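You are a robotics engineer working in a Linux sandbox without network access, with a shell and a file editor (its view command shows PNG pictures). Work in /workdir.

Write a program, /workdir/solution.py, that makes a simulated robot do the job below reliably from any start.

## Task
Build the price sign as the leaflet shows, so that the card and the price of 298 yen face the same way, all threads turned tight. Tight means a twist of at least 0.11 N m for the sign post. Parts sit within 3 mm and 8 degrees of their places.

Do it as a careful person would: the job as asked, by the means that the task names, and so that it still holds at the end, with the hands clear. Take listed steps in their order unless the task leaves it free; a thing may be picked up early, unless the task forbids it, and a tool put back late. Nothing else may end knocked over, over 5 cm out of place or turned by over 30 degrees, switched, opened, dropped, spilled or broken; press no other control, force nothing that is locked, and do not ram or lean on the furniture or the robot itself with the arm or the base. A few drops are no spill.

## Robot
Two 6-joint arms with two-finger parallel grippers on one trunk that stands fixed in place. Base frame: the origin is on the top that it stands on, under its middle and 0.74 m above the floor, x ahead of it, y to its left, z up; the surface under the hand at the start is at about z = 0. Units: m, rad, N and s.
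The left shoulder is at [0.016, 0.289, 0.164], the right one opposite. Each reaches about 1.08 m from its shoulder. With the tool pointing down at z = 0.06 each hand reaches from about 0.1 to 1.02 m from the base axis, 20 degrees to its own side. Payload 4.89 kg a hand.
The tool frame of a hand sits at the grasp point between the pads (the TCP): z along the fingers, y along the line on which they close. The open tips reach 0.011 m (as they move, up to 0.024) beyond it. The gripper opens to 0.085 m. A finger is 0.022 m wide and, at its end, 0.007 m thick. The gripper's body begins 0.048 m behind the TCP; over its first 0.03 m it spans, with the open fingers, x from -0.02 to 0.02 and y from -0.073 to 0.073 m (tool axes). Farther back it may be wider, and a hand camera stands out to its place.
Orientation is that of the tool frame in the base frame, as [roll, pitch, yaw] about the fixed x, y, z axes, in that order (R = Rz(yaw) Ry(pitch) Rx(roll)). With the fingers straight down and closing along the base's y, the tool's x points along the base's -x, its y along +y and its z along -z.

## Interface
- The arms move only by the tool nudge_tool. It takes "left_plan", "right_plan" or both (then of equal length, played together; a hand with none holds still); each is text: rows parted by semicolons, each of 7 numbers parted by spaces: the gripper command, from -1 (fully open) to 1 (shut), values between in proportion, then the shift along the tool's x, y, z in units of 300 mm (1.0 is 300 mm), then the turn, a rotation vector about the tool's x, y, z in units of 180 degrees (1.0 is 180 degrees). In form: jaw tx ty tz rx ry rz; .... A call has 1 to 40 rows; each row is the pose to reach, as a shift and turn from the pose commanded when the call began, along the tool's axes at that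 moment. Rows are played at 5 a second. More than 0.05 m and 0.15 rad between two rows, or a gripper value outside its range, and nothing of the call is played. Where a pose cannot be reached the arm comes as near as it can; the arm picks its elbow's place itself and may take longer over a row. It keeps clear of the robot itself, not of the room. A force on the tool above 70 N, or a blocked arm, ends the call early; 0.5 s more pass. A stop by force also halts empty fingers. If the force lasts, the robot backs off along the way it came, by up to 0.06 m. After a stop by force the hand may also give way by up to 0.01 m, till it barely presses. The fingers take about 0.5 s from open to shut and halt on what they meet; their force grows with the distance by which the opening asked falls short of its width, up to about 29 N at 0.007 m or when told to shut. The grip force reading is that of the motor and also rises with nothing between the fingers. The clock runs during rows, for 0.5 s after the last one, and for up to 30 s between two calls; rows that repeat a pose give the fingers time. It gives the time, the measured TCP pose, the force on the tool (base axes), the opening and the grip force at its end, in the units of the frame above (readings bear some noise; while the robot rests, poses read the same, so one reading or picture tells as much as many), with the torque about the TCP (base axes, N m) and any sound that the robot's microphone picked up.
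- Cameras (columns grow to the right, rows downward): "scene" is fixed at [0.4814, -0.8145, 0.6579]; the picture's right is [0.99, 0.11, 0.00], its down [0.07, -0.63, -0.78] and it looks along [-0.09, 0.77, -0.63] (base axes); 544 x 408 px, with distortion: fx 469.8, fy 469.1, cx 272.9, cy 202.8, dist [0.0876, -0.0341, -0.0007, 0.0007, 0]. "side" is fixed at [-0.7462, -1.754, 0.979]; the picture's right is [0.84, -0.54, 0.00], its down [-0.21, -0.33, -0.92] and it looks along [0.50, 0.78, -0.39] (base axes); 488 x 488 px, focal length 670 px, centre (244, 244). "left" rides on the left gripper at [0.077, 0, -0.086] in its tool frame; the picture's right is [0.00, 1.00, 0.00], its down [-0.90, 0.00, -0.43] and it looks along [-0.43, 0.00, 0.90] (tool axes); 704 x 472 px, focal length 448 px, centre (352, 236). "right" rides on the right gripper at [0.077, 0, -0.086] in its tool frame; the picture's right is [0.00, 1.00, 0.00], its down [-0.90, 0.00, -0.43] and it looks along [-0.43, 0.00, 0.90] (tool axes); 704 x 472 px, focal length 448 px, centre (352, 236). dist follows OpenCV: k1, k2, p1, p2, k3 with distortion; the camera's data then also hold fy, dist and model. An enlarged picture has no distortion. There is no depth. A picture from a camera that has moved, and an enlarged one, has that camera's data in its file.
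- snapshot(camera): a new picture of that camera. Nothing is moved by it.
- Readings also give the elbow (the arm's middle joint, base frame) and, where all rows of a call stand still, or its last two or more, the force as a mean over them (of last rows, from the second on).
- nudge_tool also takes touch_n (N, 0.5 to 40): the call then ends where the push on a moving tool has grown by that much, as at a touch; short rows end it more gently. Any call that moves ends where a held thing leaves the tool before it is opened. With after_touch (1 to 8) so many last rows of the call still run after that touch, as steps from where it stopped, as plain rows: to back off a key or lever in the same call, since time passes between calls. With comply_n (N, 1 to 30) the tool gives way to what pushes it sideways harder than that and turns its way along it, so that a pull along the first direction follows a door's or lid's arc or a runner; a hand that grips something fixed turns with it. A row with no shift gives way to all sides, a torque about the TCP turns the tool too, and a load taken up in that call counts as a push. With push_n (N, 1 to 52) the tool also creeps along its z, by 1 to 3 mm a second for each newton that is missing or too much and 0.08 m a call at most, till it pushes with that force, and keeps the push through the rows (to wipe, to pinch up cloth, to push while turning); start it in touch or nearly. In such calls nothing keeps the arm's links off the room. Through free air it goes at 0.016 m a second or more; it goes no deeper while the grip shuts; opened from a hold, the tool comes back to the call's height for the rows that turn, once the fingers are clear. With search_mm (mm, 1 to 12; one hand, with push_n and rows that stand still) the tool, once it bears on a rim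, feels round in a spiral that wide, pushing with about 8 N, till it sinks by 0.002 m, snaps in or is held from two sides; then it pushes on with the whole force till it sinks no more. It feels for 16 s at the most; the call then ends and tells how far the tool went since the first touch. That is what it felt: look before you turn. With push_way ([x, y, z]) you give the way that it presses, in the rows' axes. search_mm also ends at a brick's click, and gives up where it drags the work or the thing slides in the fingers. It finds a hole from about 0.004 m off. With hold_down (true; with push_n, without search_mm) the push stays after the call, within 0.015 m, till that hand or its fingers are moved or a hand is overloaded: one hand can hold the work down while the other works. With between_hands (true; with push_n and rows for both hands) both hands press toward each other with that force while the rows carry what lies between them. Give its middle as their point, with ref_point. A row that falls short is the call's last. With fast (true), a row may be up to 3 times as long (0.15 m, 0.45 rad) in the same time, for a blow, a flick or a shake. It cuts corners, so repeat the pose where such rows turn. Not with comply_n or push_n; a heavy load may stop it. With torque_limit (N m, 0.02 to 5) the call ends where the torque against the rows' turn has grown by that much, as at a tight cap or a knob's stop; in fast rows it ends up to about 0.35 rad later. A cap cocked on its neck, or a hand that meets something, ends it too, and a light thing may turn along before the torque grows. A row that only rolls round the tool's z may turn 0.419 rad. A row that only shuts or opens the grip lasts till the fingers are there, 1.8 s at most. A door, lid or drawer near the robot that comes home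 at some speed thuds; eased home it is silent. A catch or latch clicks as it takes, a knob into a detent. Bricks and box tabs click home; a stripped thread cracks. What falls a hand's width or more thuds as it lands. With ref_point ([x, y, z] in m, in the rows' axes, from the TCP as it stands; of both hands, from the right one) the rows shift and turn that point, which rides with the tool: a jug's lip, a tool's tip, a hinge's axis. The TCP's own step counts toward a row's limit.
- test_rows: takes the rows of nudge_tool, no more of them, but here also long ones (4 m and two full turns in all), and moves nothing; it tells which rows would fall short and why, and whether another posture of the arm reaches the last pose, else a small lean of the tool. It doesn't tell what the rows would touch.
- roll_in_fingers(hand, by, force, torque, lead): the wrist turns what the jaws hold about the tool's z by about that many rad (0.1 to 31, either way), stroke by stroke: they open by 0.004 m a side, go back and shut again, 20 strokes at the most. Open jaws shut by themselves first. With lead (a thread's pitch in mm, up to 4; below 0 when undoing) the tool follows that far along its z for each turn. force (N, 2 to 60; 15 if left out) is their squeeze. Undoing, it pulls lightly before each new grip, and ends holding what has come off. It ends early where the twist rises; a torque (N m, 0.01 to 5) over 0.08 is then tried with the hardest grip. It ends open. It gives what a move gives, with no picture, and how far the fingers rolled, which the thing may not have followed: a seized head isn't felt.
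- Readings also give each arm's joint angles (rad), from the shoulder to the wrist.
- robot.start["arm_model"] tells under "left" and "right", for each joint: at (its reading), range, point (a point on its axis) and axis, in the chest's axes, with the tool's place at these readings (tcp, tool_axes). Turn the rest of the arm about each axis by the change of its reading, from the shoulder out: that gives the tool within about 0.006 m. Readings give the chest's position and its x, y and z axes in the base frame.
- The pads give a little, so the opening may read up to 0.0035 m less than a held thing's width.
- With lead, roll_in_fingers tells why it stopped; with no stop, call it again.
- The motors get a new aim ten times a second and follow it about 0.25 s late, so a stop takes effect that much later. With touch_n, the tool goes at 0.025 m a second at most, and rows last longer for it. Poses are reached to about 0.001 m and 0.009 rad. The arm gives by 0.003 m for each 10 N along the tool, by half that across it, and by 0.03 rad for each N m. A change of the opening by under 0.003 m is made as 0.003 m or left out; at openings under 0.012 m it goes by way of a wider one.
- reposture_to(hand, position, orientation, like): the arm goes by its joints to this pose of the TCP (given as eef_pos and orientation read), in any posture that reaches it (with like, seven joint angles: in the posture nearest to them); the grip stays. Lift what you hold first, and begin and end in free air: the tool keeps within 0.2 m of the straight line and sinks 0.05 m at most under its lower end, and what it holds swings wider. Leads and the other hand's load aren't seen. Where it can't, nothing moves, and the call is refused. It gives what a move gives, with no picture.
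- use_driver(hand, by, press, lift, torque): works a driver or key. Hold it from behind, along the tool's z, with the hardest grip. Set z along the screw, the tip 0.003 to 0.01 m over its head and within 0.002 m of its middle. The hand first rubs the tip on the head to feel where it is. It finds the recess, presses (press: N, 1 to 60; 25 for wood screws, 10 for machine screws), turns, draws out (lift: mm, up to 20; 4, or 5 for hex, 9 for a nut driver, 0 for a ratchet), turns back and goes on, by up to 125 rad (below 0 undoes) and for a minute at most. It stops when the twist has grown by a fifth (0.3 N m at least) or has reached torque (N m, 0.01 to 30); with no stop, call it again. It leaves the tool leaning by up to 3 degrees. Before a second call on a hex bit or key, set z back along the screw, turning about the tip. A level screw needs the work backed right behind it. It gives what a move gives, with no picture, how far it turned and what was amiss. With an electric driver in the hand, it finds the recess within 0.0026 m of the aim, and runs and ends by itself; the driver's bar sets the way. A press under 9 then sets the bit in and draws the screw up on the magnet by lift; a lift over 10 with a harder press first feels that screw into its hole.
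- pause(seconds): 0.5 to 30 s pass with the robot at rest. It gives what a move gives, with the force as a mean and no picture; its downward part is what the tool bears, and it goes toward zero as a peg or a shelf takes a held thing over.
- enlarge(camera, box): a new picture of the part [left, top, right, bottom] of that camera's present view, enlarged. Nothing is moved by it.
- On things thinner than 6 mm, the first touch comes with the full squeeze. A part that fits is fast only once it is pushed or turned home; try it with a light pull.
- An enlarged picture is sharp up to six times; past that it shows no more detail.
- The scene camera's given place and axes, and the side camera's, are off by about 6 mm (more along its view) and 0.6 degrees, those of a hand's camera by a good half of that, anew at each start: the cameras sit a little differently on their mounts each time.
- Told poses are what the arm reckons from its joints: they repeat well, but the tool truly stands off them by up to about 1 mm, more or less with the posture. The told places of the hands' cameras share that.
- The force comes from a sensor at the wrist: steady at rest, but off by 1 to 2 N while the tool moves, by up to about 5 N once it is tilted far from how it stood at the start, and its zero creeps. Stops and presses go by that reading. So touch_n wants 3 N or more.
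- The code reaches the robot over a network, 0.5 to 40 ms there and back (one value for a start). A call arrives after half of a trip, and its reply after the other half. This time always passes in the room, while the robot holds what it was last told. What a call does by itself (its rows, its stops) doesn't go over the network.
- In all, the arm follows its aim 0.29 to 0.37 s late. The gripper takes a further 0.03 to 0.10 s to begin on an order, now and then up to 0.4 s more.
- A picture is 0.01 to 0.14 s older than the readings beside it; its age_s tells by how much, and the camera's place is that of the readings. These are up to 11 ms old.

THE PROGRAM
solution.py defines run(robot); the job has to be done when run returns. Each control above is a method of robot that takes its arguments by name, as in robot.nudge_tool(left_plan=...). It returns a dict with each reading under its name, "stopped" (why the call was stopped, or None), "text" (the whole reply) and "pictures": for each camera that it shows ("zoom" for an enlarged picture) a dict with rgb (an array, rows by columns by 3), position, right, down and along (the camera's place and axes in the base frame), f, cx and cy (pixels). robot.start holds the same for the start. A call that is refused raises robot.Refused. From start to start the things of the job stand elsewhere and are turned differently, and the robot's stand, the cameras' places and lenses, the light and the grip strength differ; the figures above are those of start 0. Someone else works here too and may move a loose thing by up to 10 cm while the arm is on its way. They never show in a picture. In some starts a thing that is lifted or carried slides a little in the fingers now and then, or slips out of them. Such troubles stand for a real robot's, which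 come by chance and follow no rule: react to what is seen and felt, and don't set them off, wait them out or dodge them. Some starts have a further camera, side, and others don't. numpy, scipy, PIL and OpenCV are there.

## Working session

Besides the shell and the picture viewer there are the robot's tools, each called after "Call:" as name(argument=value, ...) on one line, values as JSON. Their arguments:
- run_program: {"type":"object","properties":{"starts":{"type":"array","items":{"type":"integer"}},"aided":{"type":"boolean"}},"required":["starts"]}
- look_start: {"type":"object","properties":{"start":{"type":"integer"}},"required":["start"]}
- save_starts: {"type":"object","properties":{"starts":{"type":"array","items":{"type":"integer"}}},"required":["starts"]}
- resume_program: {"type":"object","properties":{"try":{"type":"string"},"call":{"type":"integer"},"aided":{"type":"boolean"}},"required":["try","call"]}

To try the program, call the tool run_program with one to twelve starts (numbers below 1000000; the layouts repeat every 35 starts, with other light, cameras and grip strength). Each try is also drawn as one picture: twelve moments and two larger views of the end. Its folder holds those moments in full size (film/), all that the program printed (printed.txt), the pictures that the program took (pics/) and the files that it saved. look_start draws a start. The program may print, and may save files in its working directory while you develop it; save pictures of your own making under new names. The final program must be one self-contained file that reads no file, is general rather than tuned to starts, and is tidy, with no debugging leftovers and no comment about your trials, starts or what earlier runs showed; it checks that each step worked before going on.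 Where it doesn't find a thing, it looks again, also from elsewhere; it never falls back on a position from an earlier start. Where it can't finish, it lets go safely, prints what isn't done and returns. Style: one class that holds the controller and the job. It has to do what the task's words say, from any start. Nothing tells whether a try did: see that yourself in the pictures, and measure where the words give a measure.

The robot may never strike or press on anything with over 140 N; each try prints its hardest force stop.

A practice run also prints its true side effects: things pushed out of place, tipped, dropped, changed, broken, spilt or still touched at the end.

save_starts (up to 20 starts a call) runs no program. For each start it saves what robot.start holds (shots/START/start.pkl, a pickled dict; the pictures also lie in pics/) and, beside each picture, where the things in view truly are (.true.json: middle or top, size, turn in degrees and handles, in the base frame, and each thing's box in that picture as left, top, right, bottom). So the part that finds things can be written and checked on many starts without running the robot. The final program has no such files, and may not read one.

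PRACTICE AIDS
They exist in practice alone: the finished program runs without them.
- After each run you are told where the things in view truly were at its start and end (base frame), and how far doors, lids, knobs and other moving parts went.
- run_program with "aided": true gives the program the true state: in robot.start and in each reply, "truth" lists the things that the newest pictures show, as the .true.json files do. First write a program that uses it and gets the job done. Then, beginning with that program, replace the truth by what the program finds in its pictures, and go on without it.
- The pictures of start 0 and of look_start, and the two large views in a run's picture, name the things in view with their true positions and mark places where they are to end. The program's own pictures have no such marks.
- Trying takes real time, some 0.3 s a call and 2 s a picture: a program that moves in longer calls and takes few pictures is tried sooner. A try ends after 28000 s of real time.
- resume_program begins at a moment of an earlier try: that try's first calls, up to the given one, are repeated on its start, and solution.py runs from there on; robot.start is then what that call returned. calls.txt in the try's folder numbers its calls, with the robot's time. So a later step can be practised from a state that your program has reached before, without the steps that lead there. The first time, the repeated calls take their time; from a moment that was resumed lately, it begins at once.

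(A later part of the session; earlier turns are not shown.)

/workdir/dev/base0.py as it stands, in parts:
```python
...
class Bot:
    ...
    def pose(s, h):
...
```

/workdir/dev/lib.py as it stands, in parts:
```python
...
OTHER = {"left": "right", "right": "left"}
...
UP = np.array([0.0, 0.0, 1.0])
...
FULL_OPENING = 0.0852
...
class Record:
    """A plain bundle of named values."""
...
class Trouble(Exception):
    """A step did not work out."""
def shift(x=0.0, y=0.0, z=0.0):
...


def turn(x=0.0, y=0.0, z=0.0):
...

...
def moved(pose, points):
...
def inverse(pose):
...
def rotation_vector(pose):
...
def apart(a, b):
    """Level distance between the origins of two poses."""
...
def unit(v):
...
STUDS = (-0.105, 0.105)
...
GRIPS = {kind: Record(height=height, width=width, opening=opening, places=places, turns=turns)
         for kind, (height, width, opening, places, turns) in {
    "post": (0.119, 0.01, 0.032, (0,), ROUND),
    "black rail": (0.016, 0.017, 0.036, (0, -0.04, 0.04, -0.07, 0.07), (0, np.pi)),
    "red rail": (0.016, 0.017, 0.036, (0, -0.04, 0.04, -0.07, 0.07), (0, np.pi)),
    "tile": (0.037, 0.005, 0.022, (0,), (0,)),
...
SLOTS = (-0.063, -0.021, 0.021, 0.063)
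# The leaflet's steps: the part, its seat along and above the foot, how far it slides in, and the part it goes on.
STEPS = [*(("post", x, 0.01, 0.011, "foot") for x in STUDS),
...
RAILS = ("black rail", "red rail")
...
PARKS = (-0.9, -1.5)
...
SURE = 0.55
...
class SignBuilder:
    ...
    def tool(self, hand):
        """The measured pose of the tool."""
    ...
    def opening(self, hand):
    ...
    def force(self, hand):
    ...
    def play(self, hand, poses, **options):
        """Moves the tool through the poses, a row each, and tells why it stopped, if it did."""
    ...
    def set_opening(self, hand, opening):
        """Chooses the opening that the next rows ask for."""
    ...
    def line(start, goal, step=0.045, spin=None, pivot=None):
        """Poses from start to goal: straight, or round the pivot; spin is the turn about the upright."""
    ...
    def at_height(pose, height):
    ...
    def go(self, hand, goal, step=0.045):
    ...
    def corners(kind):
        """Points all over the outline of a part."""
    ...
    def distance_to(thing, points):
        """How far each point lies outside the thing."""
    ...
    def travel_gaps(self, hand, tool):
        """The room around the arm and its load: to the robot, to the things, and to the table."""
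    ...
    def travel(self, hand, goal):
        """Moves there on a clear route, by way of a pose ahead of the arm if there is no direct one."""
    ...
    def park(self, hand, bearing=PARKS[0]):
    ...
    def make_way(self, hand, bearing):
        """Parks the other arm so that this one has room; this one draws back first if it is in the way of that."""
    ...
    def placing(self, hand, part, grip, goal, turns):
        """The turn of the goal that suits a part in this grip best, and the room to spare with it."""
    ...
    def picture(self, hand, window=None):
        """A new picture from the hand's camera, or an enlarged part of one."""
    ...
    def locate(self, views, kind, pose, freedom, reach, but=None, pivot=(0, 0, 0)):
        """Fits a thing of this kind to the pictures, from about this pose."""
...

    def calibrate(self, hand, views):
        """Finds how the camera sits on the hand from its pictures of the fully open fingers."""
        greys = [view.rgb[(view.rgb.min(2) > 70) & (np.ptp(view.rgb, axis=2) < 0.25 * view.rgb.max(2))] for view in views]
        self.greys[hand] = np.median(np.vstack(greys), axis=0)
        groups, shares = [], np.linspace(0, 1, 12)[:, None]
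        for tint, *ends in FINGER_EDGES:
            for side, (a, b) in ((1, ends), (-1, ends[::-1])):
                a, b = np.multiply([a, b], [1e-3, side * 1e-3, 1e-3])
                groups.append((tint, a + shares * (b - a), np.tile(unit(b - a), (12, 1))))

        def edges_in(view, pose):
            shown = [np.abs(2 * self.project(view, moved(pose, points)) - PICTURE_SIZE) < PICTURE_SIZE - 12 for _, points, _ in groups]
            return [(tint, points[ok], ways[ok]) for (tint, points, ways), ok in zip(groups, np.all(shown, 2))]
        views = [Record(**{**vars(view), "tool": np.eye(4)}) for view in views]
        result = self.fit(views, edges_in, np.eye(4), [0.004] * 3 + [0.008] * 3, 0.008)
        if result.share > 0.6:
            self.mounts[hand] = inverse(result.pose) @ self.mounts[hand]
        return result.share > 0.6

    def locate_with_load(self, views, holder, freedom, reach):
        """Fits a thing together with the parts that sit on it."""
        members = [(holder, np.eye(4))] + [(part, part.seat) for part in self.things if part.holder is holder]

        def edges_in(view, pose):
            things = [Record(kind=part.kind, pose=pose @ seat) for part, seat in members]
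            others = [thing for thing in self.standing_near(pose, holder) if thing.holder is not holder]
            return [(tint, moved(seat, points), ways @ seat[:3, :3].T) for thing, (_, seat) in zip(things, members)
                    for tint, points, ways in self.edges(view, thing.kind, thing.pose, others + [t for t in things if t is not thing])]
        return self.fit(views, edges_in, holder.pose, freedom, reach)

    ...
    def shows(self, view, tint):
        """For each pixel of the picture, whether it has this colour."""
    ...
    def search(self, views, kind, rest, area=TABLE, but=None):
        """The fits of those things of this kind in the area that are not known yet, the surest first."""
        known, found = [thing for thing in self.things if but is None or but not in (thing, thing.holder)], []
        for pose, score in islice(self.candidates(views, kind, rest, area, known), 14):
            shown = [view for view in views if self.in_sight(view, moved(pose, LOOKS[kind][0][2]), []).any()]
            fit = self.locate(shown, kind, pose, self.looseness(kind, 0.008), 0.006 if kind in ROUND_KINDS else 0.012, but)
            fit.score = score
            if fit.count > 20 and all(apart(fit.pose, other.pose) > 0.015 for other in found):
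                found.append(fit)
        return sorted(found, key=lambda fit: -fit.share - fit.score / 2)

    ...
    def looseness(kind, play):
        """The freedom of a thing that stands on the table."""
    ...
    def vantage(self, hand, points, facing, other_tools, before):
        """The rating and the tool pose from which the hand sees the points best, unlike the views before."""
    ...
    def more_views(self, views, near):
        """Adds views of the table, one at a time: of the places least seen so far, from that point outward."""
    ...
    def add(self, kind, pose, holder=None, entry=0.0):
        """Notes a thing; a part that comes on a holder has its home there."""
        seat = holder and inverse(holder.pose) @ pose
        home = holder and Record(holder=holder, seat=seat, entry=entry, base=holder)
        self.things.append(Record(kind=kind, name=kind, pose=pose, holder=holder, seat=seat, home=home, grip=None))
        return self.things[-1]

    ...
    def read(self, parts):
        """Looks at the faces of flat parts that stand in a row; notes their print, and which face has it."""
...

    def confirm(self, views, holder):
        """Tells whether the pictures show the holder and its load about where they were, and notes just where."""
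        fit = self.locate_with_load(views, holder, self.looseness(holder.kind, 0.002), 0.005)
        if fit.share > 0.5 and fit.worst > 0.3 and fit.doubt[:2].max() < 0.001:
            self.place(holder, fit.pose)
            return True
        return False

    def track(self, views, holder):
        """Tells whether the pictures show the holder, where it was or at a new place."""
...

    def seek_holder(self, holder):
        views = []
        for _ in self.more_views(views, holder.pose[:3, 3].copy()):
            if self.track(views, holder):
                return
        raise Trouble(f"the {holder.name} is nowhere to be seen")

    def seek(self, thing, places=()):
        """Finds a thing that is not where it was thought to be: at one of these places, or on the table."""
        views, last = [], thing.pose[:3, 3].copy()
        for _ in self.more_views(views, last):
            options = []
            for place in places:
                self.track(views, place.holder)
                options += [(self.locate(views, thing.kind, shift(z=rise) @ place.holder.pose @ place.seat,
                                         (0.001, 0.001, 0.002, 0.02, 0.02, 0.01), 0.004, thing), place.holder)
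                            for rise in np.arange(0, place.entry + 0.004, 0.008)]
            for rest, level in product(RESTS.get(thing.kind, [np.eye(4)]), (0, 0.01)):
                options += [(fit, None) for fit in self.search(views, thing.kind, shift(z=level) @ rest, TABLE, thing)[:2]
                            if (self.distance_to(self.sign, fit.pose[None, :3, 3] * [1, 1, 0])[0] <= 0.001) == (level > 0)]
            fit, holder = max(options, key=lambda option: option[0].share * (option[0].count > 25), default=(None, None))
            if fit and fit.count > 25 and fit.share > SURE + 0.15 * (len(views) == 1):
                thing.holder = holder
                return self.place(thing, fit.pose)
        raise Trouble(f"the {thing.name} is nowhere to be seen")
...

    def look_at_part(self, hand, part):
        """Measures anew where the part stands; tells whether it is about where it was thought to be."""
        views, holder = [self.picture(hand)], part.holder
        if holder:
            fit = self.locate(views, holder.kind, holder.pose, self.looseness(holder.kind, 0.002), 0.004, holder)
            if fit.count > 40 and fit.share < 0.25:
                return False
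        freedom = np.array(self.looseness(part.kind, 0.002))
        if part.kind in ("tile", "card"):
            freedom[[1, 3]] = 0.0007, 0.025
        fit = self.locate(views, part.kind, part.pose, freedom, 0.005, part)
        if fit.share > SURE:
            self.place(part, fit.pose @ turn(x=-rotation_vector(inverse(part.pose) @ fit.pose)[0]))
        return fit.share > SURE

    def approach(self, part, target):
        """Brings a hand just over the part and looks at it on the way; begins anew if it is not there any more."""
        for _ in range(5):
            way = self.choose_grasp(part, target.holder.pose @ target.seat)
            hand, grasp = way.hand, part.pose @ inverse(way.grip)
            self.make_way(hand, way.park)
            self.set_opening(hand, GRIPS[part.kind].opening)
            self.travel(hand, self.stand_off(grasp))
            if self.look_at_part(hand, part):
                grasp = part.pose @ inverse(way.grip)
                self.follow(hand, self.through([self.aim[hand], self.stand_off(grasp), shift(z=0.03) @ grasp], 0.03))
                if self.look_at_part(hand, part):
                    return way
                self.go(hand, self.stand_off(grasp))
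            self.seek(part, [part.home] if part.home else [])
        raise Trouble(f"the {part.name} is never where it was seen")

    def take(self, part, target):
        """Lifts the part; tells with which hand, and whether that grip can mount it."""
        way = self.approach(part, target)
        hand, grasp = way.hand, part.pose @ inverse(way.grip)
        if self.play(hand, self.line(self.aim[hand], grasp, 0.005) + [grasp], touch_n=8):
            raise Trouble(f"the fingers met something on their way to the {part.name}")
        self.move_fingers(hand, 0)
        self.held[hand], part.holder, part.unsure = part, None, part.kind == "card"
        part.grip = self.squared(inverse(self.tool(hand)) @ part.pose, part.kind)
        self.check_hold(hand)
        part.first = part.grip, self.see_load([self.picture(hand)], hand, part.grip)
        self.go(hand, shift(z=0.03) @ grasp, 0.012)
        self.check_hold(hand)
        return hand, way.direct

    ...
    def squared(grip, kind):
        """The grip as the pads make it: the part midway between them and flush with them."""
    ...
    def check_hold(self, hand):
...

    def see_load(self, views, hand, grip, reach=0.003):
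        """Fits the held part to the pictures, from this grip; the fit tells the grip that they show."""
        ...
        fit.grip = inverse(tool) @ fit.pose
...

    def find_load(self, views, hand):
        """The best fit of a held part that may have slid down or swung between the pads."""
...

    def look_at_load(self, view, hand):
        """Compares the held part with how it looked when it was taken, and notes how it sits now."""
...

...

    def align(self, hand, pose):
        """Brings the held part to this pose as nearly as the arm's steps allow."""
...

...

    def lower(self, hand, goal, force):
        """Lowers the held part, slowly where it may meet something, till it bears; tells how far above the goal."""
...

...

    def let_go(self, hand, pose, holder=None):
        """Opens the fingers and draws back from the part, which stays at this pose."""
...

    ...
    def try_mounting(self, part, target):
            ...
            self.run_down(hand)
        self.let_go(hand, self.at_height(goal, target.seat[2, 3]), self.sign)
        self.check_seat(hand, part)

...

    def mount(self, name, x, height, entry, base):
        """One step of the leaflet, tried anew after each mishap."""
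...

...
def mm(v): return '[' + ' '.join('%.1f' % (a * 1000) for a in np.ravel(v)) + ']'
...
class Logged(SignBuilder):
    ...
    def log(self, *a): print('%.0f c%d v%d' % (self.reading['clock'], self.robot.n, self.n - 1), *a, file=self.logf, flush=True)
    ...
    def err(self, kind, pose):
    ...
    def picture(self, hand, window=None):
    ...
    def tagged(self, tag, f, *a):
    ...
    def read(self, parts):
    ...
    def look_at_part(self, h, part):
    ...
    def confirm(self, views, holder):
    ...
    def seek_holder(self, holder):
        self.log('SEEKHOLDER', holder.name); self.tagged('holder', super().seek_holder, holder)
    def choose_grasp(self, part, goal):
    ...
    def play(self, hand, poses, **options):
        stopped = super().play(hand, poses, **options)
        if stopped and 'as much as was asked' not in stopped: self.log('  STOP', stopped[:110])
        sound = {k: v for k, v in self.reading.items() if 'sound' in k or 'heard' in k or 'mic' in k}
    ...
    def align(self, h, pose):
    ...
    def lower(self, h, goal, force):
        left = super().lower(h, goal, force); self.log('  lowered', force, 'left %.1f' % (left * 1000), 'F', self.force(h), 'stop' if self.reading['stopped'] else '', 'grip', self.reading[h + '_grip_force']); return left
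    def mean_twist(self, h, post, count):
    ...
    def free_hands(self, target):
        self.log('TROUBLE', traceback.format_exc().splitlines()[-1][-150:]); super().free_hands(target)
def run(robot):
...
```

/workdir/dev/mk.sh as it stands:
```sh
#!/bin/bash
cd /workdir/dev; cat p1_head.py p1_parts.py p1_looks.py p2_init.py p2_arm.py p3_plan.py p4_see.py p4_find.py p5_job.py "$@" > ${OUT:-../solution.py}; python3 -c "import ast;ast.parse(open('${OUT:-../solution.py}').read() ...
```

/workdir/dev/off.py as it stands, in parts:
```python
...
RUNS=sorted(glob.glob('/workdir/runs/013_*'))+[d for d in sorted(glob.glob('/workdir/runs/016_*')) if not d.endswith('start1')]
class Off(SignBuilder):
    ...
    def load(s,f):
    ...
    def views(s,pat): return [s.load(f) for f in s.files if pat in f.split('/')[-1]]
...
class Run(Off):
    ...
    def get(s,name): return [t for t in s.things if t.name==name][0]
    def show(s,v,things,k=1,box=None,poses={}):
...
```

Call:
resume_program(try="018_start0", call=176, aided=true)

```text
start 0: the program ran to its end; ended at 470 s after 11 calls; force stops 0; side effects: none; picture: runs/019_start0/film.png
truly, at the start (base frame, m): spacer tube middle [0.399, -0.116, 0.026], turned -67.0 degrees; red end cap middle [0.259, -0.307, 0.013], turned 79.0 degrees; spacer tube middle [0.276, -0.398, 0.026], turned -49.0 degrees; red end cap middle [0.441, -0.404, 0.013], turned 87.0 degrees; black price rail middle [0.102, 0.205, 0.011], turned -38.0 degrees; red card rail middle [0.159, -0.022, 0.011], turned -102.0 degrees; yen tile middle [0.288, 0.361, 0.034], turned -102.0 degrees; eight tile middle [0.267, 0.263, 0.034], turned -102.0 degrees; two tile middle [0.257, 0.214, 0.034], turned -102.0 degrees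; nine tile middle [0.246, 0.165, 0.034], turned -102.0 degrees; croquette card middle [0.494, 0.186, 0.051], turned -94.0 degrees; orange offer flag middle [0.199, -0.269, 0.033], turned -168.0 degrees; sign post middle [0.376, -0.266, 0.088], turned 77.0 degrees; sign post middle [0.357, -0.343, 0.088], turned 77.0 degrees; price sign leaflet middle [0.603, -0.205, 0.133], turned -94.0 degrees; card rack middle [0.495, 0.186, 0.01], turned -94.0 degrees
truly, at the end (base frame, m): spacer tube middle [0.399, -0.116, 0.026], turned -67.0 degrees; red end cap middle [0.259, -0.307, 0.013], turned 79.0 degrees; spacer tube middle [0.276, -0.398, 0.026], turned -49.0 degrees; red end cap middle [0.441, -0.404, 0.013], turned 87.0 degrees; black price rail middle [0.31, -0.039, 0.061], turned -90.0 degrees; red card rail middle [0.159, -0.022, 0.011], turned -102.0 degrees; yen tile middle [0.288, 0.36, 0.034], turned -102.0 degrees; eight tile middle [0.267, 0.263, 0.034], turned -102.0 degrees; two tile middle [0.257, 0.214, 0.034], turned -102.0 degrees; nine tile middle [0.246, 0.165, 0.034], turned -102.0 degrees; croquette card middle [0.494, 0.186, 0.051], turned -94.0 degrees; orange offer flag middle [0.199, -0.269, 0.033], turned -168.0 degrees; sign post middle [0.31, 0.065, 0.086], turned 107.0 degrees; sign post middle [0.31, -0.145, 0.086], turned 108.0 degrees; five tile middle [0.277, 0.312, 0.034], turned -102.0 degrees; tile rack middle [0.267, 0.263, 0.01], turned -102.0 degrees
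0 [('two tile', [0.257, 0.214, 0.034], -101.0, 0), ('tile rack', [0.267, 0.263, 0.01], -102.0, 0)] [-0.2  0.8  1.1] 0.0048
clock: 466.0 left_eef_pos: [0.0902, 0.8391, 0.4198] left_ori []
1 [('two tile', [0.256, 0.213, 0.045], -101.0, 0), ('tile rack', [0.267, 0.263, 0.01], -102.0, 0)] [ 0.   0.5 -0.1] 0.0048
clock: 466.9 left_eef_pos: [0.0902, 0.8391, 0.4198] left_ori []
2 [('two tile', [0.256, 0.214, 0.075], -101.0, 0), ('tile rack', [0.267, 0.263, 0.01], -102.0, 0)] [-0.2  0.2  0.2] 0.0048
clock: 468.1 left_eef_pos: [0.0902, 0.8391, 0.4198] left_ori []
3 [('two tile', [0.257, 0.214, 0.034], -102.0, 0), ('tile rack', [0.267, 0.263, 0.01], -102.0, 0)] [-0.2  0.5  0.5] 0.0
clock: 469.1 left_eef_pos: [0.0902, 0.8391, 0.4198] left_ori []
4 [('two tile', [0.257, 0.214, 0.034], -102.0, 0), ('tile rack', [0.267, 0.263, 0.01], -102.0, 0)] [-0.4  0.4  0.5] 0.0
clock: 470.0 left_eef_pos: [0.0902, 0.8391, 0.4198] left_ori []
5 [('two tile', [0.257, 0.214, 0.034], -102.0, 0), ('tile rack', [0.267, 0.263, 0.01], -102.0, 0)] [-0.5  0.6  0. ] 0.0
```

```bash
cd /workdir/dev; cat > x_exp.py <<'E'


def run(robot):
    b = SignBuilder(robot); h = 'left'; b.jaw[h] = 1.0; top = b.tool(h)
    def tr():
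        r = robot.snapshot(camera='left'); T = b.tool(h)
        return [(t['name'][:4], (np.array(t['centre']) * 1000 - (T[:3, 3] * 1000 if t['name'] == 'two tile' else 0)).round(1).tolist(), t['yaw'], t['tilt']) for t in r['truth'] if t['name'] in ('sign foot', 'two tile')]
    print(tr())
    for dx, dy in [(0.0007, 0), (-0.0007, 0), (0.0014, 0), (-0.0014, 0), (0, 0.0015), (0, -0.0015), (0.002, 0.002), (-0.002, -0.0025)]:
        at = shift(dx, dy) @ top; b.go(h, at); b.play(h, [shift(*(at - b.tool(h))[:3, 3]) @ b.aim[h]] * 2)
        off = (b.tool(h) - top)[:2, 3] * 1000
        b.play(h, [shift(z=-0.002 * k) @ b.aim[h] for k in range(1, 12)], touch_n=5)
        d = (top - b.tool(h))[2, 3]; out = 'off %s sank %.1f' % (off.round(1), d * 1000)
        if d < 0.012:
            t = b.reading['clock']
            b.play(h, [b.aim[h]] * 3, push_n=8, search_mm=3)
            out += ' search %.1fs -> %s F %s | %s' % (b.reading['clock'] - t, ((b.tool(h) - top)[:3, 3] * 1000).round(1), b.force(h), str(b.reading['stopped'])[:150])
            b.aim[h] = b.tool(h)
        print(out, tr())
        b.go(h, b.at_height(b.tool(h), top[2, 3]), 0.005)
    print(b.reading['text'][-300:])
E
./mk.sh x_exp.py
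```

```text
(no output)
```

Call:
resume_program(try="018_start2", call=263, aided=true)

```text
start 2: the program ran to its end; ended at 739 s after 47 calls; force stops 0; side effects: sign tile two is still touched; picture: runs/020_start2/film.png
truly, at the start (base frame, m): spacer tube middle [0.254, 0.071, 0.026], turned -137.0 degrees; red end cap middle [0.149, -0.272, 0.013], turned 55.0 degrees; spacer tube middle [0.254, -0.061, 0.026], turned -138.0 degrees; red end cap middle [0.478, -0.349, 0.013], turned 105.0 degrees; black price rail middle [0.157, 0.187, 0.011], turned 86.0 degrees; red card rail middle [0.139, -0.096, 0.011], turned -120.0 degrees; yen tile middle [0.319, 0.503, 0.034], turned -84.0 degrees; eight tile middle [0.329, 0.404, 0.034], turned -84.0 degrees; two tile middle [0.333, 0.354, 0.034], turned -84.0 degrees; nine tile middle [0.338, 0.304, 0.034], turned -84.0 degrees; croquette card middle [0.468, 0.393, 0.051], turned -53.0 degrees; orange offer flag middle [0.278, -0.109, 0.033], turned -180.0 degrees; sign post middle [0.471, -0.046, 0.088], turned 86.0 degrees; sign post middle [0.465, -0.126, 0.088], turned 86.0 degrees; price sign leaflet middle [0.639, -0.072, 0.133], turned -84.0 degrees; card rack middle [0.469, 0.394, 0.01], turned -53.0 degrees
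truly, at the end (base frame, m): spacer tube middle [0.254, 0.071, 0.026], turned -137.0 degrees; red end cap middle [0.149, -0.272, 0.013], turned 55.0 degrees; spacer tube middle [0.254, -0.061, 0.026], turned -138.0 degrees; red end cap middle [0.478, -0.349, 0.013], turned 105.0 degrees; black price rail middle [0.359, 0.11, 0.061], turned 90.0 degrees; red card rail middle [0.139, -0.096, 0.011], turned -120.0 degrees; yen tile middle [0.319, 0.503, 0.034], turned -84.0 degrees; eight tile middle [0.328, 0.404, 0.034], turned -84.0 degrees; two tile middle [0.359, 0.175, 0.103], turned -90.0 degrees; nine tile middle [0.338, 0.304, 0.034], turned -84.0 degrees; croquette card middle [0.468, 0.393, 0.051], turned -53.0 degrees; orange offer flag middle [0.278, -0.109, 0.033], turned -180.0 degrees; sign post middle [0.36, 0.215, 0.086], turned 116.0 degrees; sign post middle [0.36, 0.005, 0.086], turned 96.0 degrees; sign foot middle [0.36, 0.11, 0.011], turned -90.0 degrees; tile rack middle [0.328, 0.404, 0.01], turned -84.0 degrees
[('two ', [-0.6, -0.6, -20.9], -90.0, 0), ('sign', [360.0, 110.0, 11.0], -90.0, 0)]
off [ 1.  -0.5] sank 18.1 [('two ', [0.0, 0.0, -20.8], -90.0, 0), ('sign', [360.0, 110.0, 11.0], -90.0, 0)]
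off [-0.5  0.8] sank 4.8 search 6.2s -> [  0.1  -1.6 -17.9] F [0.4 0.6 0.2] | stopped in row 3 (left hand): it sank and bears again, or is held from two sides; the commanded pose is now the measured one [('two ', [-0.7, 0.0, -21.0], -90.0, 1), ('sign', [360.0, 110.0, 11.0], -90.0, 0)]
off [1.3 0.1] sank 3.8 search 3.6s -> [  0.7  -0.5 -18.3] F [0.1 0.3 0.4] | stopped in row 3 (left hand): it sank and bears again, or is held from two sides; the commanded pose is now the measured one [('two ', [-0.3, -0.1, -20.6], -90.0, 0), ('sign', [360.0, 110.0, 11.0], -90.0, 0)]
off [-0.9 -0.3] sank 18.2 [('two ', [-0.5, -0.5, -20.7], -90.0, 0), ('sign', [360.0, 110.0, 11.0], -90.0, 0)]
off [0.4 1.6] sank 3.7 search 4.3s -> [  0.2  -0.1 -18.4] F [-0.1  0.4  0.7] | stopped in row 3 (left hand): it sank and bears again, or is held from two sides; the commanded pose is now the measured one [('two ', [0.2, -0.5, -20.5], -90.0, 0), ('sign', [360.0, 110.0, 11.0], -90.0, 0)]
off [ 0.  -1.3] sank 4.2 search 3.5s -> [  0.2  -1.6 -18.2] F [-0.3  0.8  0.8] | stopped in row 3 (left hand): it sank and bears again, or is held from two sides; the commanded pose is now the measured one [('two ', [-0.8, 0.0, -20.7], -90.0, 0), ('sign', [360.0, 110.0, 11.0], -90.0, 0)]
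off [2.5 2.1] sank 2.6 search 6.0s -> [  0.2   0.2 -18.3] F [ 0.1  0.3 -0.3] | stopped in row 3 (left hand): it sank and bears again, or is held from two sides; the commanded pose is now the measured one [('two ', [0.2, -0.8, -20.6], -90.0, 0), ('sign', [360.0, 110.0, 11.0], -90.0, 0)]
off [-1.2 -2.1] sank 3.6 search 4.5s -> [ -1.8  -0.1 -18.3] F [0.6 0.3 1.1] | stopped in row 3 (left hand): it sank and bears again, or is held from two sides; the commanded pose is now the measured one [('two ', [0.2, -0.5, -20.6], -90.0, 0), ('sign', [360.0, 110.0, 11.0], -90.0, 0)]
1
right_grip_force: 0.1
right_joint angles: [0.468, 0.555, 0.0, 1.154, 1.285, 1.004, -2.272]
right_elbow: [0.2571, -0.313, 0.5249]
left joints allow a turn about the tool's z of: [4.887, -1.047]
chest position: [0.0002, -0.0001, 0.1641]
chest axes: [[1.0, 0.0, 0.0], [0.0, 1.0, 0.0], [0.0, 0.0, 1.0]]
```

```bash
cd /workdir/dev; cat > t14.py <<'E'
"""reduced in-hand fits: null hypothesis and displaced hypotheses"""
from off import *
import collections
R=collections.defaultdict(list)
for d in RUNS[int(sys.argv[1])::2]:
    o=Off(d)
    for v in o.views('_held.'):
        h=v.p['held']
        if not h: continue
        kind=h['kind']; pose=v.tool@h['grip']; t=min([t for t in v.truth if t.kind==kind],key=lambda t:np.linalg.norm((t.pose-pose)[:3,3]),default=None)
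        if t is None or t.tilt>2 or abs(t.pose[2,3]-pose[2,3])>0.0015: continue
        o.things=[x for x in v.truth if x is not t]; piv=(0,0,GRIPS[kind].height); P=shift(z=piv[2])
        fr=[.0002,.0004,.004,.004,.04 if kind in RAILS else 0.002,.003]; row=[]
        for g in (pose,shift(z=0.004)@pose,shift(z=0.01)@pose,pose@P@turn(y=0.1)@inverse(P),pose@P@turn(y=-0.3)@inverse(P)):
            a=o.locate([v],kind,g,fr,0.003,pivot=piv); e=inverse(g@P)@a.pose@P
            row.append([a.share,e[2,3]*1000,np.degrees(rotation_vector(e)[1]),e[0,3]*1000])
        R[kind].append(row)
pickle.dump(dict(R),open('r%s.pk'%sys.argv[1],'wb'))
E
python3 t14.py 0 & python3 t14.py 1; wait; cat > t14s.py <<'E'
import pickle,numpy as np
np.set_printoptions(precision=2,suppress=True,linewidth=200)
a,b=[pickle.load(open('r%d.pk'%i,'rb')) for i in (0,1)]
for k in a:
    R=np.array(a[k]+b.get(k,[])); n=R[:,0]
    print(k,len(R),'share',np.percentile(n[:,0],[0,10,50]),'z',np.percentile(n[:,1],[0,10,50,90,100]),'pitch',np.percentile(n[:,2],[0,100]),'x',np.percentile(n[:,3],[0,100]))
    for th in (0.5,0.7):
        same=(R[...,0]>th)&(abs(R[...,1])<2.5)&(abs(R[...,2])<2)&(abs(R[...,3])<2); print('    same@',th,same.mean(0))
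E
python3 t14s.py
```

```text
post 61 share [0.9  0.94 1.  ] z [-1.03 -0.54 -0.04  0.35  0.52] pitch [-0.16  0.15] x [-0.68  0.62]
    same@ 0.5 [1. 0. 0. 0. 0.]
    same@ 0.7 [1. 0. 0. 0. 0.]
black rail 31 share [0.77 0.81 0.87] z [-2.08 -1.68 -0.61  0.34  0.82] pitch [-1.58  3.32] x [-0.12  0.16]
    same@ 0.5 [0.9  0.   0.1  0.16 0.35]
    same@ 0.7 [0.9  0.   0.03 0.16 0.13]
tile 110 share [0.89 0.94 1.  ] z [-1.05 -0.75 -0.25  0.42  1.36] pitch [-0.06  0.05] x [-0.48  0.16]
    same@ 0.5 [1.   0.09 0.93 0.94 0.92]
    same@ 0.7 [1.   0.04 0.31 0.85 0.62]
tube 56 share [0.66 0.97 1.  ] z [-0.26 -0.11  0.39  0.77  0.89] pitch [-0.09  0.14] x [-0.31  0.34]
    same@ 0.5 [1.   0.   0.02 0.95 0.2 ]
    same@ 0.7 [0.95 0.   0.   0.84 0.  ]
red rail 26 share [0.89 0.92 0.98] z [-3.28 -2.19 -1.8  -1.33 -1.19] pitch [-0.7   2.31] x [-0.  0.]
    same@ 0.5 [0.96 0.   0.   0.   0.58]
    same@ 0.7 [0.96 0.   0.   0.   0.08]
cap 44 share [0.86 0.88 0.97] z [-0.63 -0.51  0.28  0.73  0.94] pitch [-0.02  0.01] x [-0.12  0.17]
    same@ 0.5 [1.   0.   0.   1.   0.98]
    same@ 0.7 [1.   0.   0.   0.84 0.43]
card 21 share [0.91 0.97 1.  ] z [ 1.23  1.97  4.94 10.41 11.02] pitch [-0.02  0.01] x [-0.  0.]
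    same@ 0.5 [0.14 0.76 0.19 0.1  0.14]
    same@ 0.7 [0.14 0.76 0.19 0.1  0.14]
flag 20 share [0.91 0.91 0.94] z [-0.43 -0.2   0.52  0.88  1.39] pitch [-0.02  0.02] x [-0.37  0.25]
    same@ 0.5 [1.   0.05 0.45 0.9  0.75]
    same@ 0.7 [1.   0.   0.   0.2  0.15]
```

```bash
cd /workdir/dev; cat > sub.py <<'E'
def sub(f,a,b):
    s=open(f).read(); assert s.count(a)==1,(f,a,s.count(a)); open(f,'w').write(s.replace(a,b))
def cut(f,a,b,new):
    s=open(f).read(); i=s.index(a); j=s.index(b,i+1) if b else len(s); open(f,'w').write(s[:i]+new+s[j:])
E
python3 - <<'E'
from sub import *
f='p5_job.py'
cut(f,'    def look_at_part(','    def approach(','''    def look_at_part(self, hand, part):
        """Measures anew where the part stands; tells whether it is about where it was thought to be."""
        views, holder = [self.picture(hand)], part.holder
        if holder:
            fit = self.locate(views, holder.kind, holder.pose, self.looseness(holder.kind, 0.002), 0.004, holder)
            if fit.count > 40 and fit.share < 0.25:
                return False
            if fit.count > 40 and fit.share > 0.7:
                self.place(holder, fit.pose)
        if part.kind in LEANING:
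            fit = self.locate_leaning(views, part)
            fit.pose = fit.pose @ turn(x=-rotation_vector(inverse(part.pose) @ fit.pose)[0])
        else:
            fit = self.locate(views, part.kind, part.pose, self.looseness(part.kind, 0.002), 0.005, part)
        if fit.share > SURE:
            self.place(part, fit.pose)
        return fit.share > SURE

''')
cut(f,'        self.held[hand], part.holder, part.unsure','        self.go(hand, shift(z=0.03) @ grasp, 0.012)','''        self.held[hand], part.holder = part, None
        part.grip = self.squared(inverse(self.tool(hand)) @ part.pose, part.kind)
        self.check_hold(hand)
''')
cut(f,'    def see_load(','    def let_go(','''    def find_load(self, view, hand):
        """The best fit of a held part that may have slid down or swung between the pads, with the grip that it shows."""
        part, tool, is_own = self.held[hand], self.tool(hand), view.hand == hand
        pinch, fits = shift(z=GRIPS[part.kind].height), []
        may_swing = part.kind in (*RAILS, "post") or not is_own
        freedom = 0.0002 if is_own else 0.003, 0.0004, 0.004, 0.004, 0.04 if may_swing else 0.002, 0.003
        guesses = [(drop, 0) for drop in np.arange(-0.005, 0.04, 0.005)] + [(0, 0.15 * k) for k in (-3, -2, -1, 1, 2, 3) if may_swing]
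        for drop, swing in guesses:
            guess = tool @ part.grip @ pinch @ turn(y=swing) @ inverse(pinch) @ shift(z=-drop)
            fit = self.locate([view], part.kind, guess, freedom, 0.009 if swing else 0.0035, part, pinch[:3, 3])
            fit.grip, fit.rating = self.squared(inverse(tool) @ fit.pose, part.kind), fit.share - 2 * abs(drop) - 0.1 * abs(swing)
            fits.append(fit)
        return max(fits, key=lambda fit: fit.rating * (fit.count > 12))

    def look_at_load(self, view, hand):
        """Notes a slide or swing of the held part that its hand's own camera shows; tells whether that camera can tell."""
        part = self.held[hand]
        self.check_hold(hand)
        if part.kind == "card":
            return False
        fit, coarse = self.find_load(view, hand), 2 if part.kind in RAILS else 1
        change = inverse(part.grip) @ fit.grip
        if fit.share > SURE and (abs(change[2, 3]) > 0.0025 * coarse or abs(rotation_vector(change)[1]) > 0.04 * coarse):
            part.grip, part.pose = fit.grip, fit.pose
        return fit.share > 0.65 and part.kind not in RAILS

    def second_look(self, hand, place, final):
        """Measures the held part from the side with the other hand's camera, against what it is to go on."""
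        part, other = self.held[hand], OTHER[hand]
        outline = self.corners(part.kind)
        points = np.vstack([moved(part.pose, outline[outline[:, 2] < 0.02] * 1.05),
                            moved(shift(z=place.entry + 0.001) @ final, outline[outline[:, 2] == 0])])
        tool = max((self.vantage(other, points, side * self.aim[hand][:3, 1], [self.aim[hand]], ()) for side in (1, -1)),
                   key=lambda option: option[0])[1]
        if tool is None:
            return
        self.set_opening(other, FULL_OPENING)
        self.travel(other, tool)
        view = self.picture(other)
        fit = self.locate_with_load([view], place.holder, (0.002, 0.002, 0.001, 0, 0, 0.005), 0.004)
        if fit.share > 0.4:
            view.tool = place.holder.pose @ inverse(fit.pose) @ view.tool
        fit = self.find_load(view, hand)
        if fit.share > 0.5:
            part.grip, part.pose = fit.grip, fit.pose
        self.park(other)

    # ------------------------------------------------------------------ putting in place

    def lookout(self, hand, goal, entry):
        """The tool's pose for a look at the goal: over it, or beside it if the held part would hide it."""
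        part = self.held[hand]
        over = shift(z=entry + 0.05) @ goal @ inverse(part.grip)
        if part.kind not in RAILS:
            return over
        ahead = unit(over[:3, 0] * [1, 1, 0])
        return max((shift(*0.04 * ahead + side * over[:3, 1] + 0.01 * UP) @ over for side in (0.09, -0.09)),
                   key=lambda tool: min(self.travel_gaps(hand, tool)[:2]))

    def hover(self, hand, place, from_the_side):
        """Brings the held part over its place, wherever that is now, and measures both; gives the part's goal."""
        part, holder = self.held[hand], place.holder
        for _ in range(5):
            angle, gap = self.placing(hand, part, part.grip, holder.pose @ place.seat, GRIPS[part.kind].turns)
            if gap < -0.004:
                raise Trouble(f"the {part.name} sits too far askew in the fingers")
            seat, grip = place.seat @ turn(z=angle), part.grip
            self.travel(hand, self.lookout(hand, holder.pose @ seat, place.entry))
            view = self.picture(hand)
            is_plain = self.look_at_load(view, hand)
            if not self.confirm([view], holder):
                self.seek_holder(holder, [])
                self.make_way(hand, PARKS[0])
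                continue
            goal = holder.pose @ seat
            if part.kind == "flag":
                goal = self.on_card(view, goal, place.entry)
            if from_the_side or not is_plain:
                self.go(hand, shift(z=place.entry + 0.04) @ goal @ inverse(part.grip) if part.kind in RAILS else self.aim[hand], 0.02)
                self.second_look(hand, place, goal)
            if abs(rotation_vector(inverse(grip) @ part.grip)[1]) < 0.06:
                return goal
        raise Trouble(f"the {part.name} does not get over its place")

    def on_card(self, view, goal, entry):
        """The flag's goal moved onto the card's top edge, as the card leans in its slot."""
        card = next(thing for thing in self.things if thing.kind == "card")
        fit = self.locate_leaning([view], card)
        edge = moved(inverse(goal) @ fit.pose, [0, 0, 0.09])
        return goal @ shift(y=edge[1] * (fit.share > 0.5))

    def height_over(self, hand, goal):
        return (self.tool(hand) @ self.held[hand].grip)[2, 3] - goal[2, 3]

    def lower(self, hand, goal, force):
        """Lowers the held part, slowly where it may meet something, till it bears; tells how far above the goal."""
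        way, drops = self.height_over(hand, goal) + 0.007, [0.0]
        while drops[-1] < way:
            drops.append(drops[-1] + (0.005 if 0.008 < drops[-1] < way - 0.02 else 0.002))
        self.play(hand, [shift(z=-min(drop, way)) @ self.aim[hand] for drop in drops[1:] + [way]], touch_n=force)
        self.check_hold(hand)
        return self.height_over(hand, goal)

    def feel_in(self, hand):
        """Pushes the held part down on the rim that it bears on and feels round for the opening."""
        self.play(hand, [self.aim[hand]] * 3, push_n=8, search_mm=4, push_way=(-UP @ self.aim[hand][:3, :3]).tolist())
        self.aim[hand] = self.tool(hand)
        self.check_hold(hand)

    def insert(self, hand, goal, entry):
        """Feels the held part into its seat; tells whether it bears there."""
        part = self.held[hand]
        least, most = BEARING.get(part.kind, (-0.005, 0.005))
        mouth = shift(z=entry + 0.006) @ goal @ inverse(part.grip)
        self.go(hand, shift(z=0.025) @ mouth, 0.02)
        if not self.play(hand, self.line(self.aim[hand], mouth, 0.005), touch_n=5):
            self.play(hand, [shift(*(mouth - self.tool(hand))[:3, 3]) @ self.aim[hand]] * 2)
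            self.lower(hand, goal, 5)
        if self.height_over(hand, goal) > max(most, entry - 0.005):
            self.feel_in(hand)
        if self.height_over(hand, goal) > (most if part.kind == "post" else 0.002):
            self.lower(hand, goal, 10)
        if self.height_over(hand, goal) > most and part.kind not in RAILS:
            self.look_at_load(self.picture(hand), hand)
        height = self.height_over(hand, goal)
        if not least < height < most:
            self.go(hand, shift(z=entry + 0.03 - height) @ self.aim[hand], 0.01)
        return least < height < most

    def put(self, hand, place):
        """Carries the held part to a place and puts it in by sight and touch; gives its pose there."""
        for attempt in range(3):
            goal = self.hover(hand, place, attempt > 0)
            if self.insert(hand, goal, place.entry):
                return goal
        raise Trouble(f"the {self.held[hand].name} does not go into its place")

''')
cut(f,'    def mount(','        loose = ','''    def mount(self, name, x, height, entry):
        """One step of the leaflet, tried anew after each mishap."""
        seat = shift(x, 0, height)
        target = Record(holder=self.sign, seat=seat, entry=entry)
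''')
sub(f,'self.let_go(hand, self.at_height(goal, target.seat[2, 3]), self.sign)','self.let_go(hand, goal, self.sign)')
cut('p1_parts.py',"# The leaflet's steps",'TIGHT =','''# The leaflet's steps: the part, its seat along and above the foot, and how far it slides in.
STEPS = [*(("post", x, 0.01, 0.011) for x in STUDS),
         ("black rail", 0, 0.05, 0.111),
         *((f"tile {mark}", x, 0.056, 0.016) for mark, x in zip(("2", "9", "8", "yen"), SLOTS)),
         *(("tube", x, 0.072, 0.089) for x in STUDS),
         ("red rail", 0, 0.124, 0.037),
         *(("cap", x, 0.146, 0.015) for x in STUDS),
         ("card", 0, 0.13, 0.016),
         ("flag", 0, 0.208, 0.012)]
RAILS = ("black rail", "red rail")
LEANING = ("tile", "card")
# How far over its seat a part may bear and count as put in; a post first meets its thread.
BEARING = {"post": (0.0018, 0.007), **dict.fromkeys(RAILS, (-0.005, 0.01))}
''')
f='p4_see.py'
sub(f,'''        members = [(holder, np.eye(4))] + [(part, part.seat) for part in self.things if part.holder is holder]
''','''        members = [(holder, np.eye(4))] + [(part, part.seat) for part in self.things if part.holder is holder]
''')
sub(f,'''for thing, (_, seat) in zip(things, members)
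''','''for thing, (_, seat) in zip(things, members)
                    if thing.kind not in (*LEANING, "flag")
''')
sub(f,'"""Fits a thing together with the parts that sit on it."""','"""Fits a thing together with the parts that sit firmly on it."""')
sub(f,'    def calibrate(','''    def locate_leaning(self, views, part):
        """Fits a flat part that stands in a slot, in which it may lean either way."""
        fits = [self.locate(views, part.kind, part.pose @ turn(x=lean), (0.002, 0.0007, 0, 0.02, 0, 0.02), 0.004, part)
                for lean in (0, 0.025, -0.025)]
        return max(fits, key=lambda fit: fit.share)

    def calibrate(''')
f='p4_find.py'
sub(f,', entry=entry, base=holder)',', entry=entry)')
sub(f,'''            fit.score = score
            if fit.count > 20 and''','''            fit.score, outline = score, moved(fit.pose, self.corners(kind))
            base = np.array([[*outline.mean(0)[:2], outline[:, 2].min() + 0.003]])
            is_free = all(self.distance_to(thing, base)[0] > 0 for thing in known)
            if fit.count > 20 and is_free and''')
cut(f,'    def seek_holder(','            for rest, level','''    def seek_holder(self, holder, views):
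        for _ in chain([None], self.more_views(views, holder.pose[:3, 3].copy())):
            if views and self.track(views, holder):
                return
        raise Trouble(f"the {holder.name} is nowhere to be seen")

    def seek(self, thing, places=()):
        """Finds a thing that is not where it was thought to be: at one of these places, or on the table."""
        views, places = [], [place for place in places if apart(place.holder.pose, thing.pose) < 0.25]
        for place in places:
            self.seek_holder(place.holder, views)
        for _ in chain([None] * len(views[:1]), self.more_views(views, thing.pose[:3, 3].copy())):
            options = [(self.locate(views, thing.kind, shift(z=rise) @ place.holder.pose @ place.seat,
                                    (0.001, 0.001, 0.002, 0.02, 0.02, 0.01), 0.004, thing), place.holder)
                       for place in places for rise in np.arange(0, place.entry + 0.004, 0.008)]
''')
f='x_log.py'
cut(f,'    def look_at_load(','    def confirm(','''    def find_load(self, view, h):
        part = self.held[h]; f = super().find_load(view, h); c = inverse(part.grip) @ f.grip; self.fits = []
        self.log('  load' if view.hand == h else '  side', '%.2f/%d' % (f.share, f.count), mm(c[[0, 2], 3]), '%.1fdeg' % np.degrees(rotation_vector(c)[1]), self.err(part.kind, self.tool(h) @ f.grip)); return f
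    def second_look(self, h, place, final):
        n = self.n; self.tagged(self.held[h].name + '_side', super().second_look, h, place, final)
        if n == self.n: self.log('  NO SIDE VIEW')
    def feel_in(self, h):
        t = self.tool(h); super().feel_in(h); self.log('  FELT', mm((self.tool(h) - t)[:3, 3]), str(self.reading['stopped'])[29:90])
    def insert(self, h, goal, entry):
        ok = super().insert(h, goal, entry)
        if not ok: self.log('  INSERT FAILED')
        return ok
''')
cut(f,'    def align(','    def lower(','')
sub(f,"def seek_holder(self, holder):","def seek_holder(self, holder, views):"); sub(f,"super().seek_holder, holder)","super().seek_holder, holder, views)")
sub(f,"self.log('TROUBLE', traceback.format_exc().splitlines()[-1][-150:]); super()","super()")
sub(f,"'F', self.force(h), 'stop' if self.reading['stopped'] else '', 'grip', self.reading[h + '_grip_force'])","'' if self.reading['stopped'] else 'NOSTOP')")
sub(f,"if stopped and 'as much as was asked' not in stopped:","if stopped and 'as much as was asked' not in stopped and 'search_mm' not in options:")
sub(f,"def run(robot):\n    b = Logged(robot)\n","def run(robot):\n    b = Logged(robot); show = print\n    globals()['print'] = lambda *a, **k: show(*a, **k) if k else b.log('TROUBLE', *a)\n")
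E
./mk.sh x_log.py; OUT=lib.py ./mk.sh x_log.py
cat > lg.sh <<'E'
#!/bin/bash
# notable lines of the logs of a run
for d in /workdir/runs/$1*; do echo "== $(basename $d)"; grep -E "TROUBLE|FAIL|DONE|SOUGHT|NOTSEEN| NO |FELT|ASIDE|STOP|tight|${2:-zzzz}" $d/log.txt | cut -d' ' -f2- | cut -c1-${W:-150} | uniq | head -${N:-25}; done
E
chmod +x lg.sh
```

```text
(no output)
```

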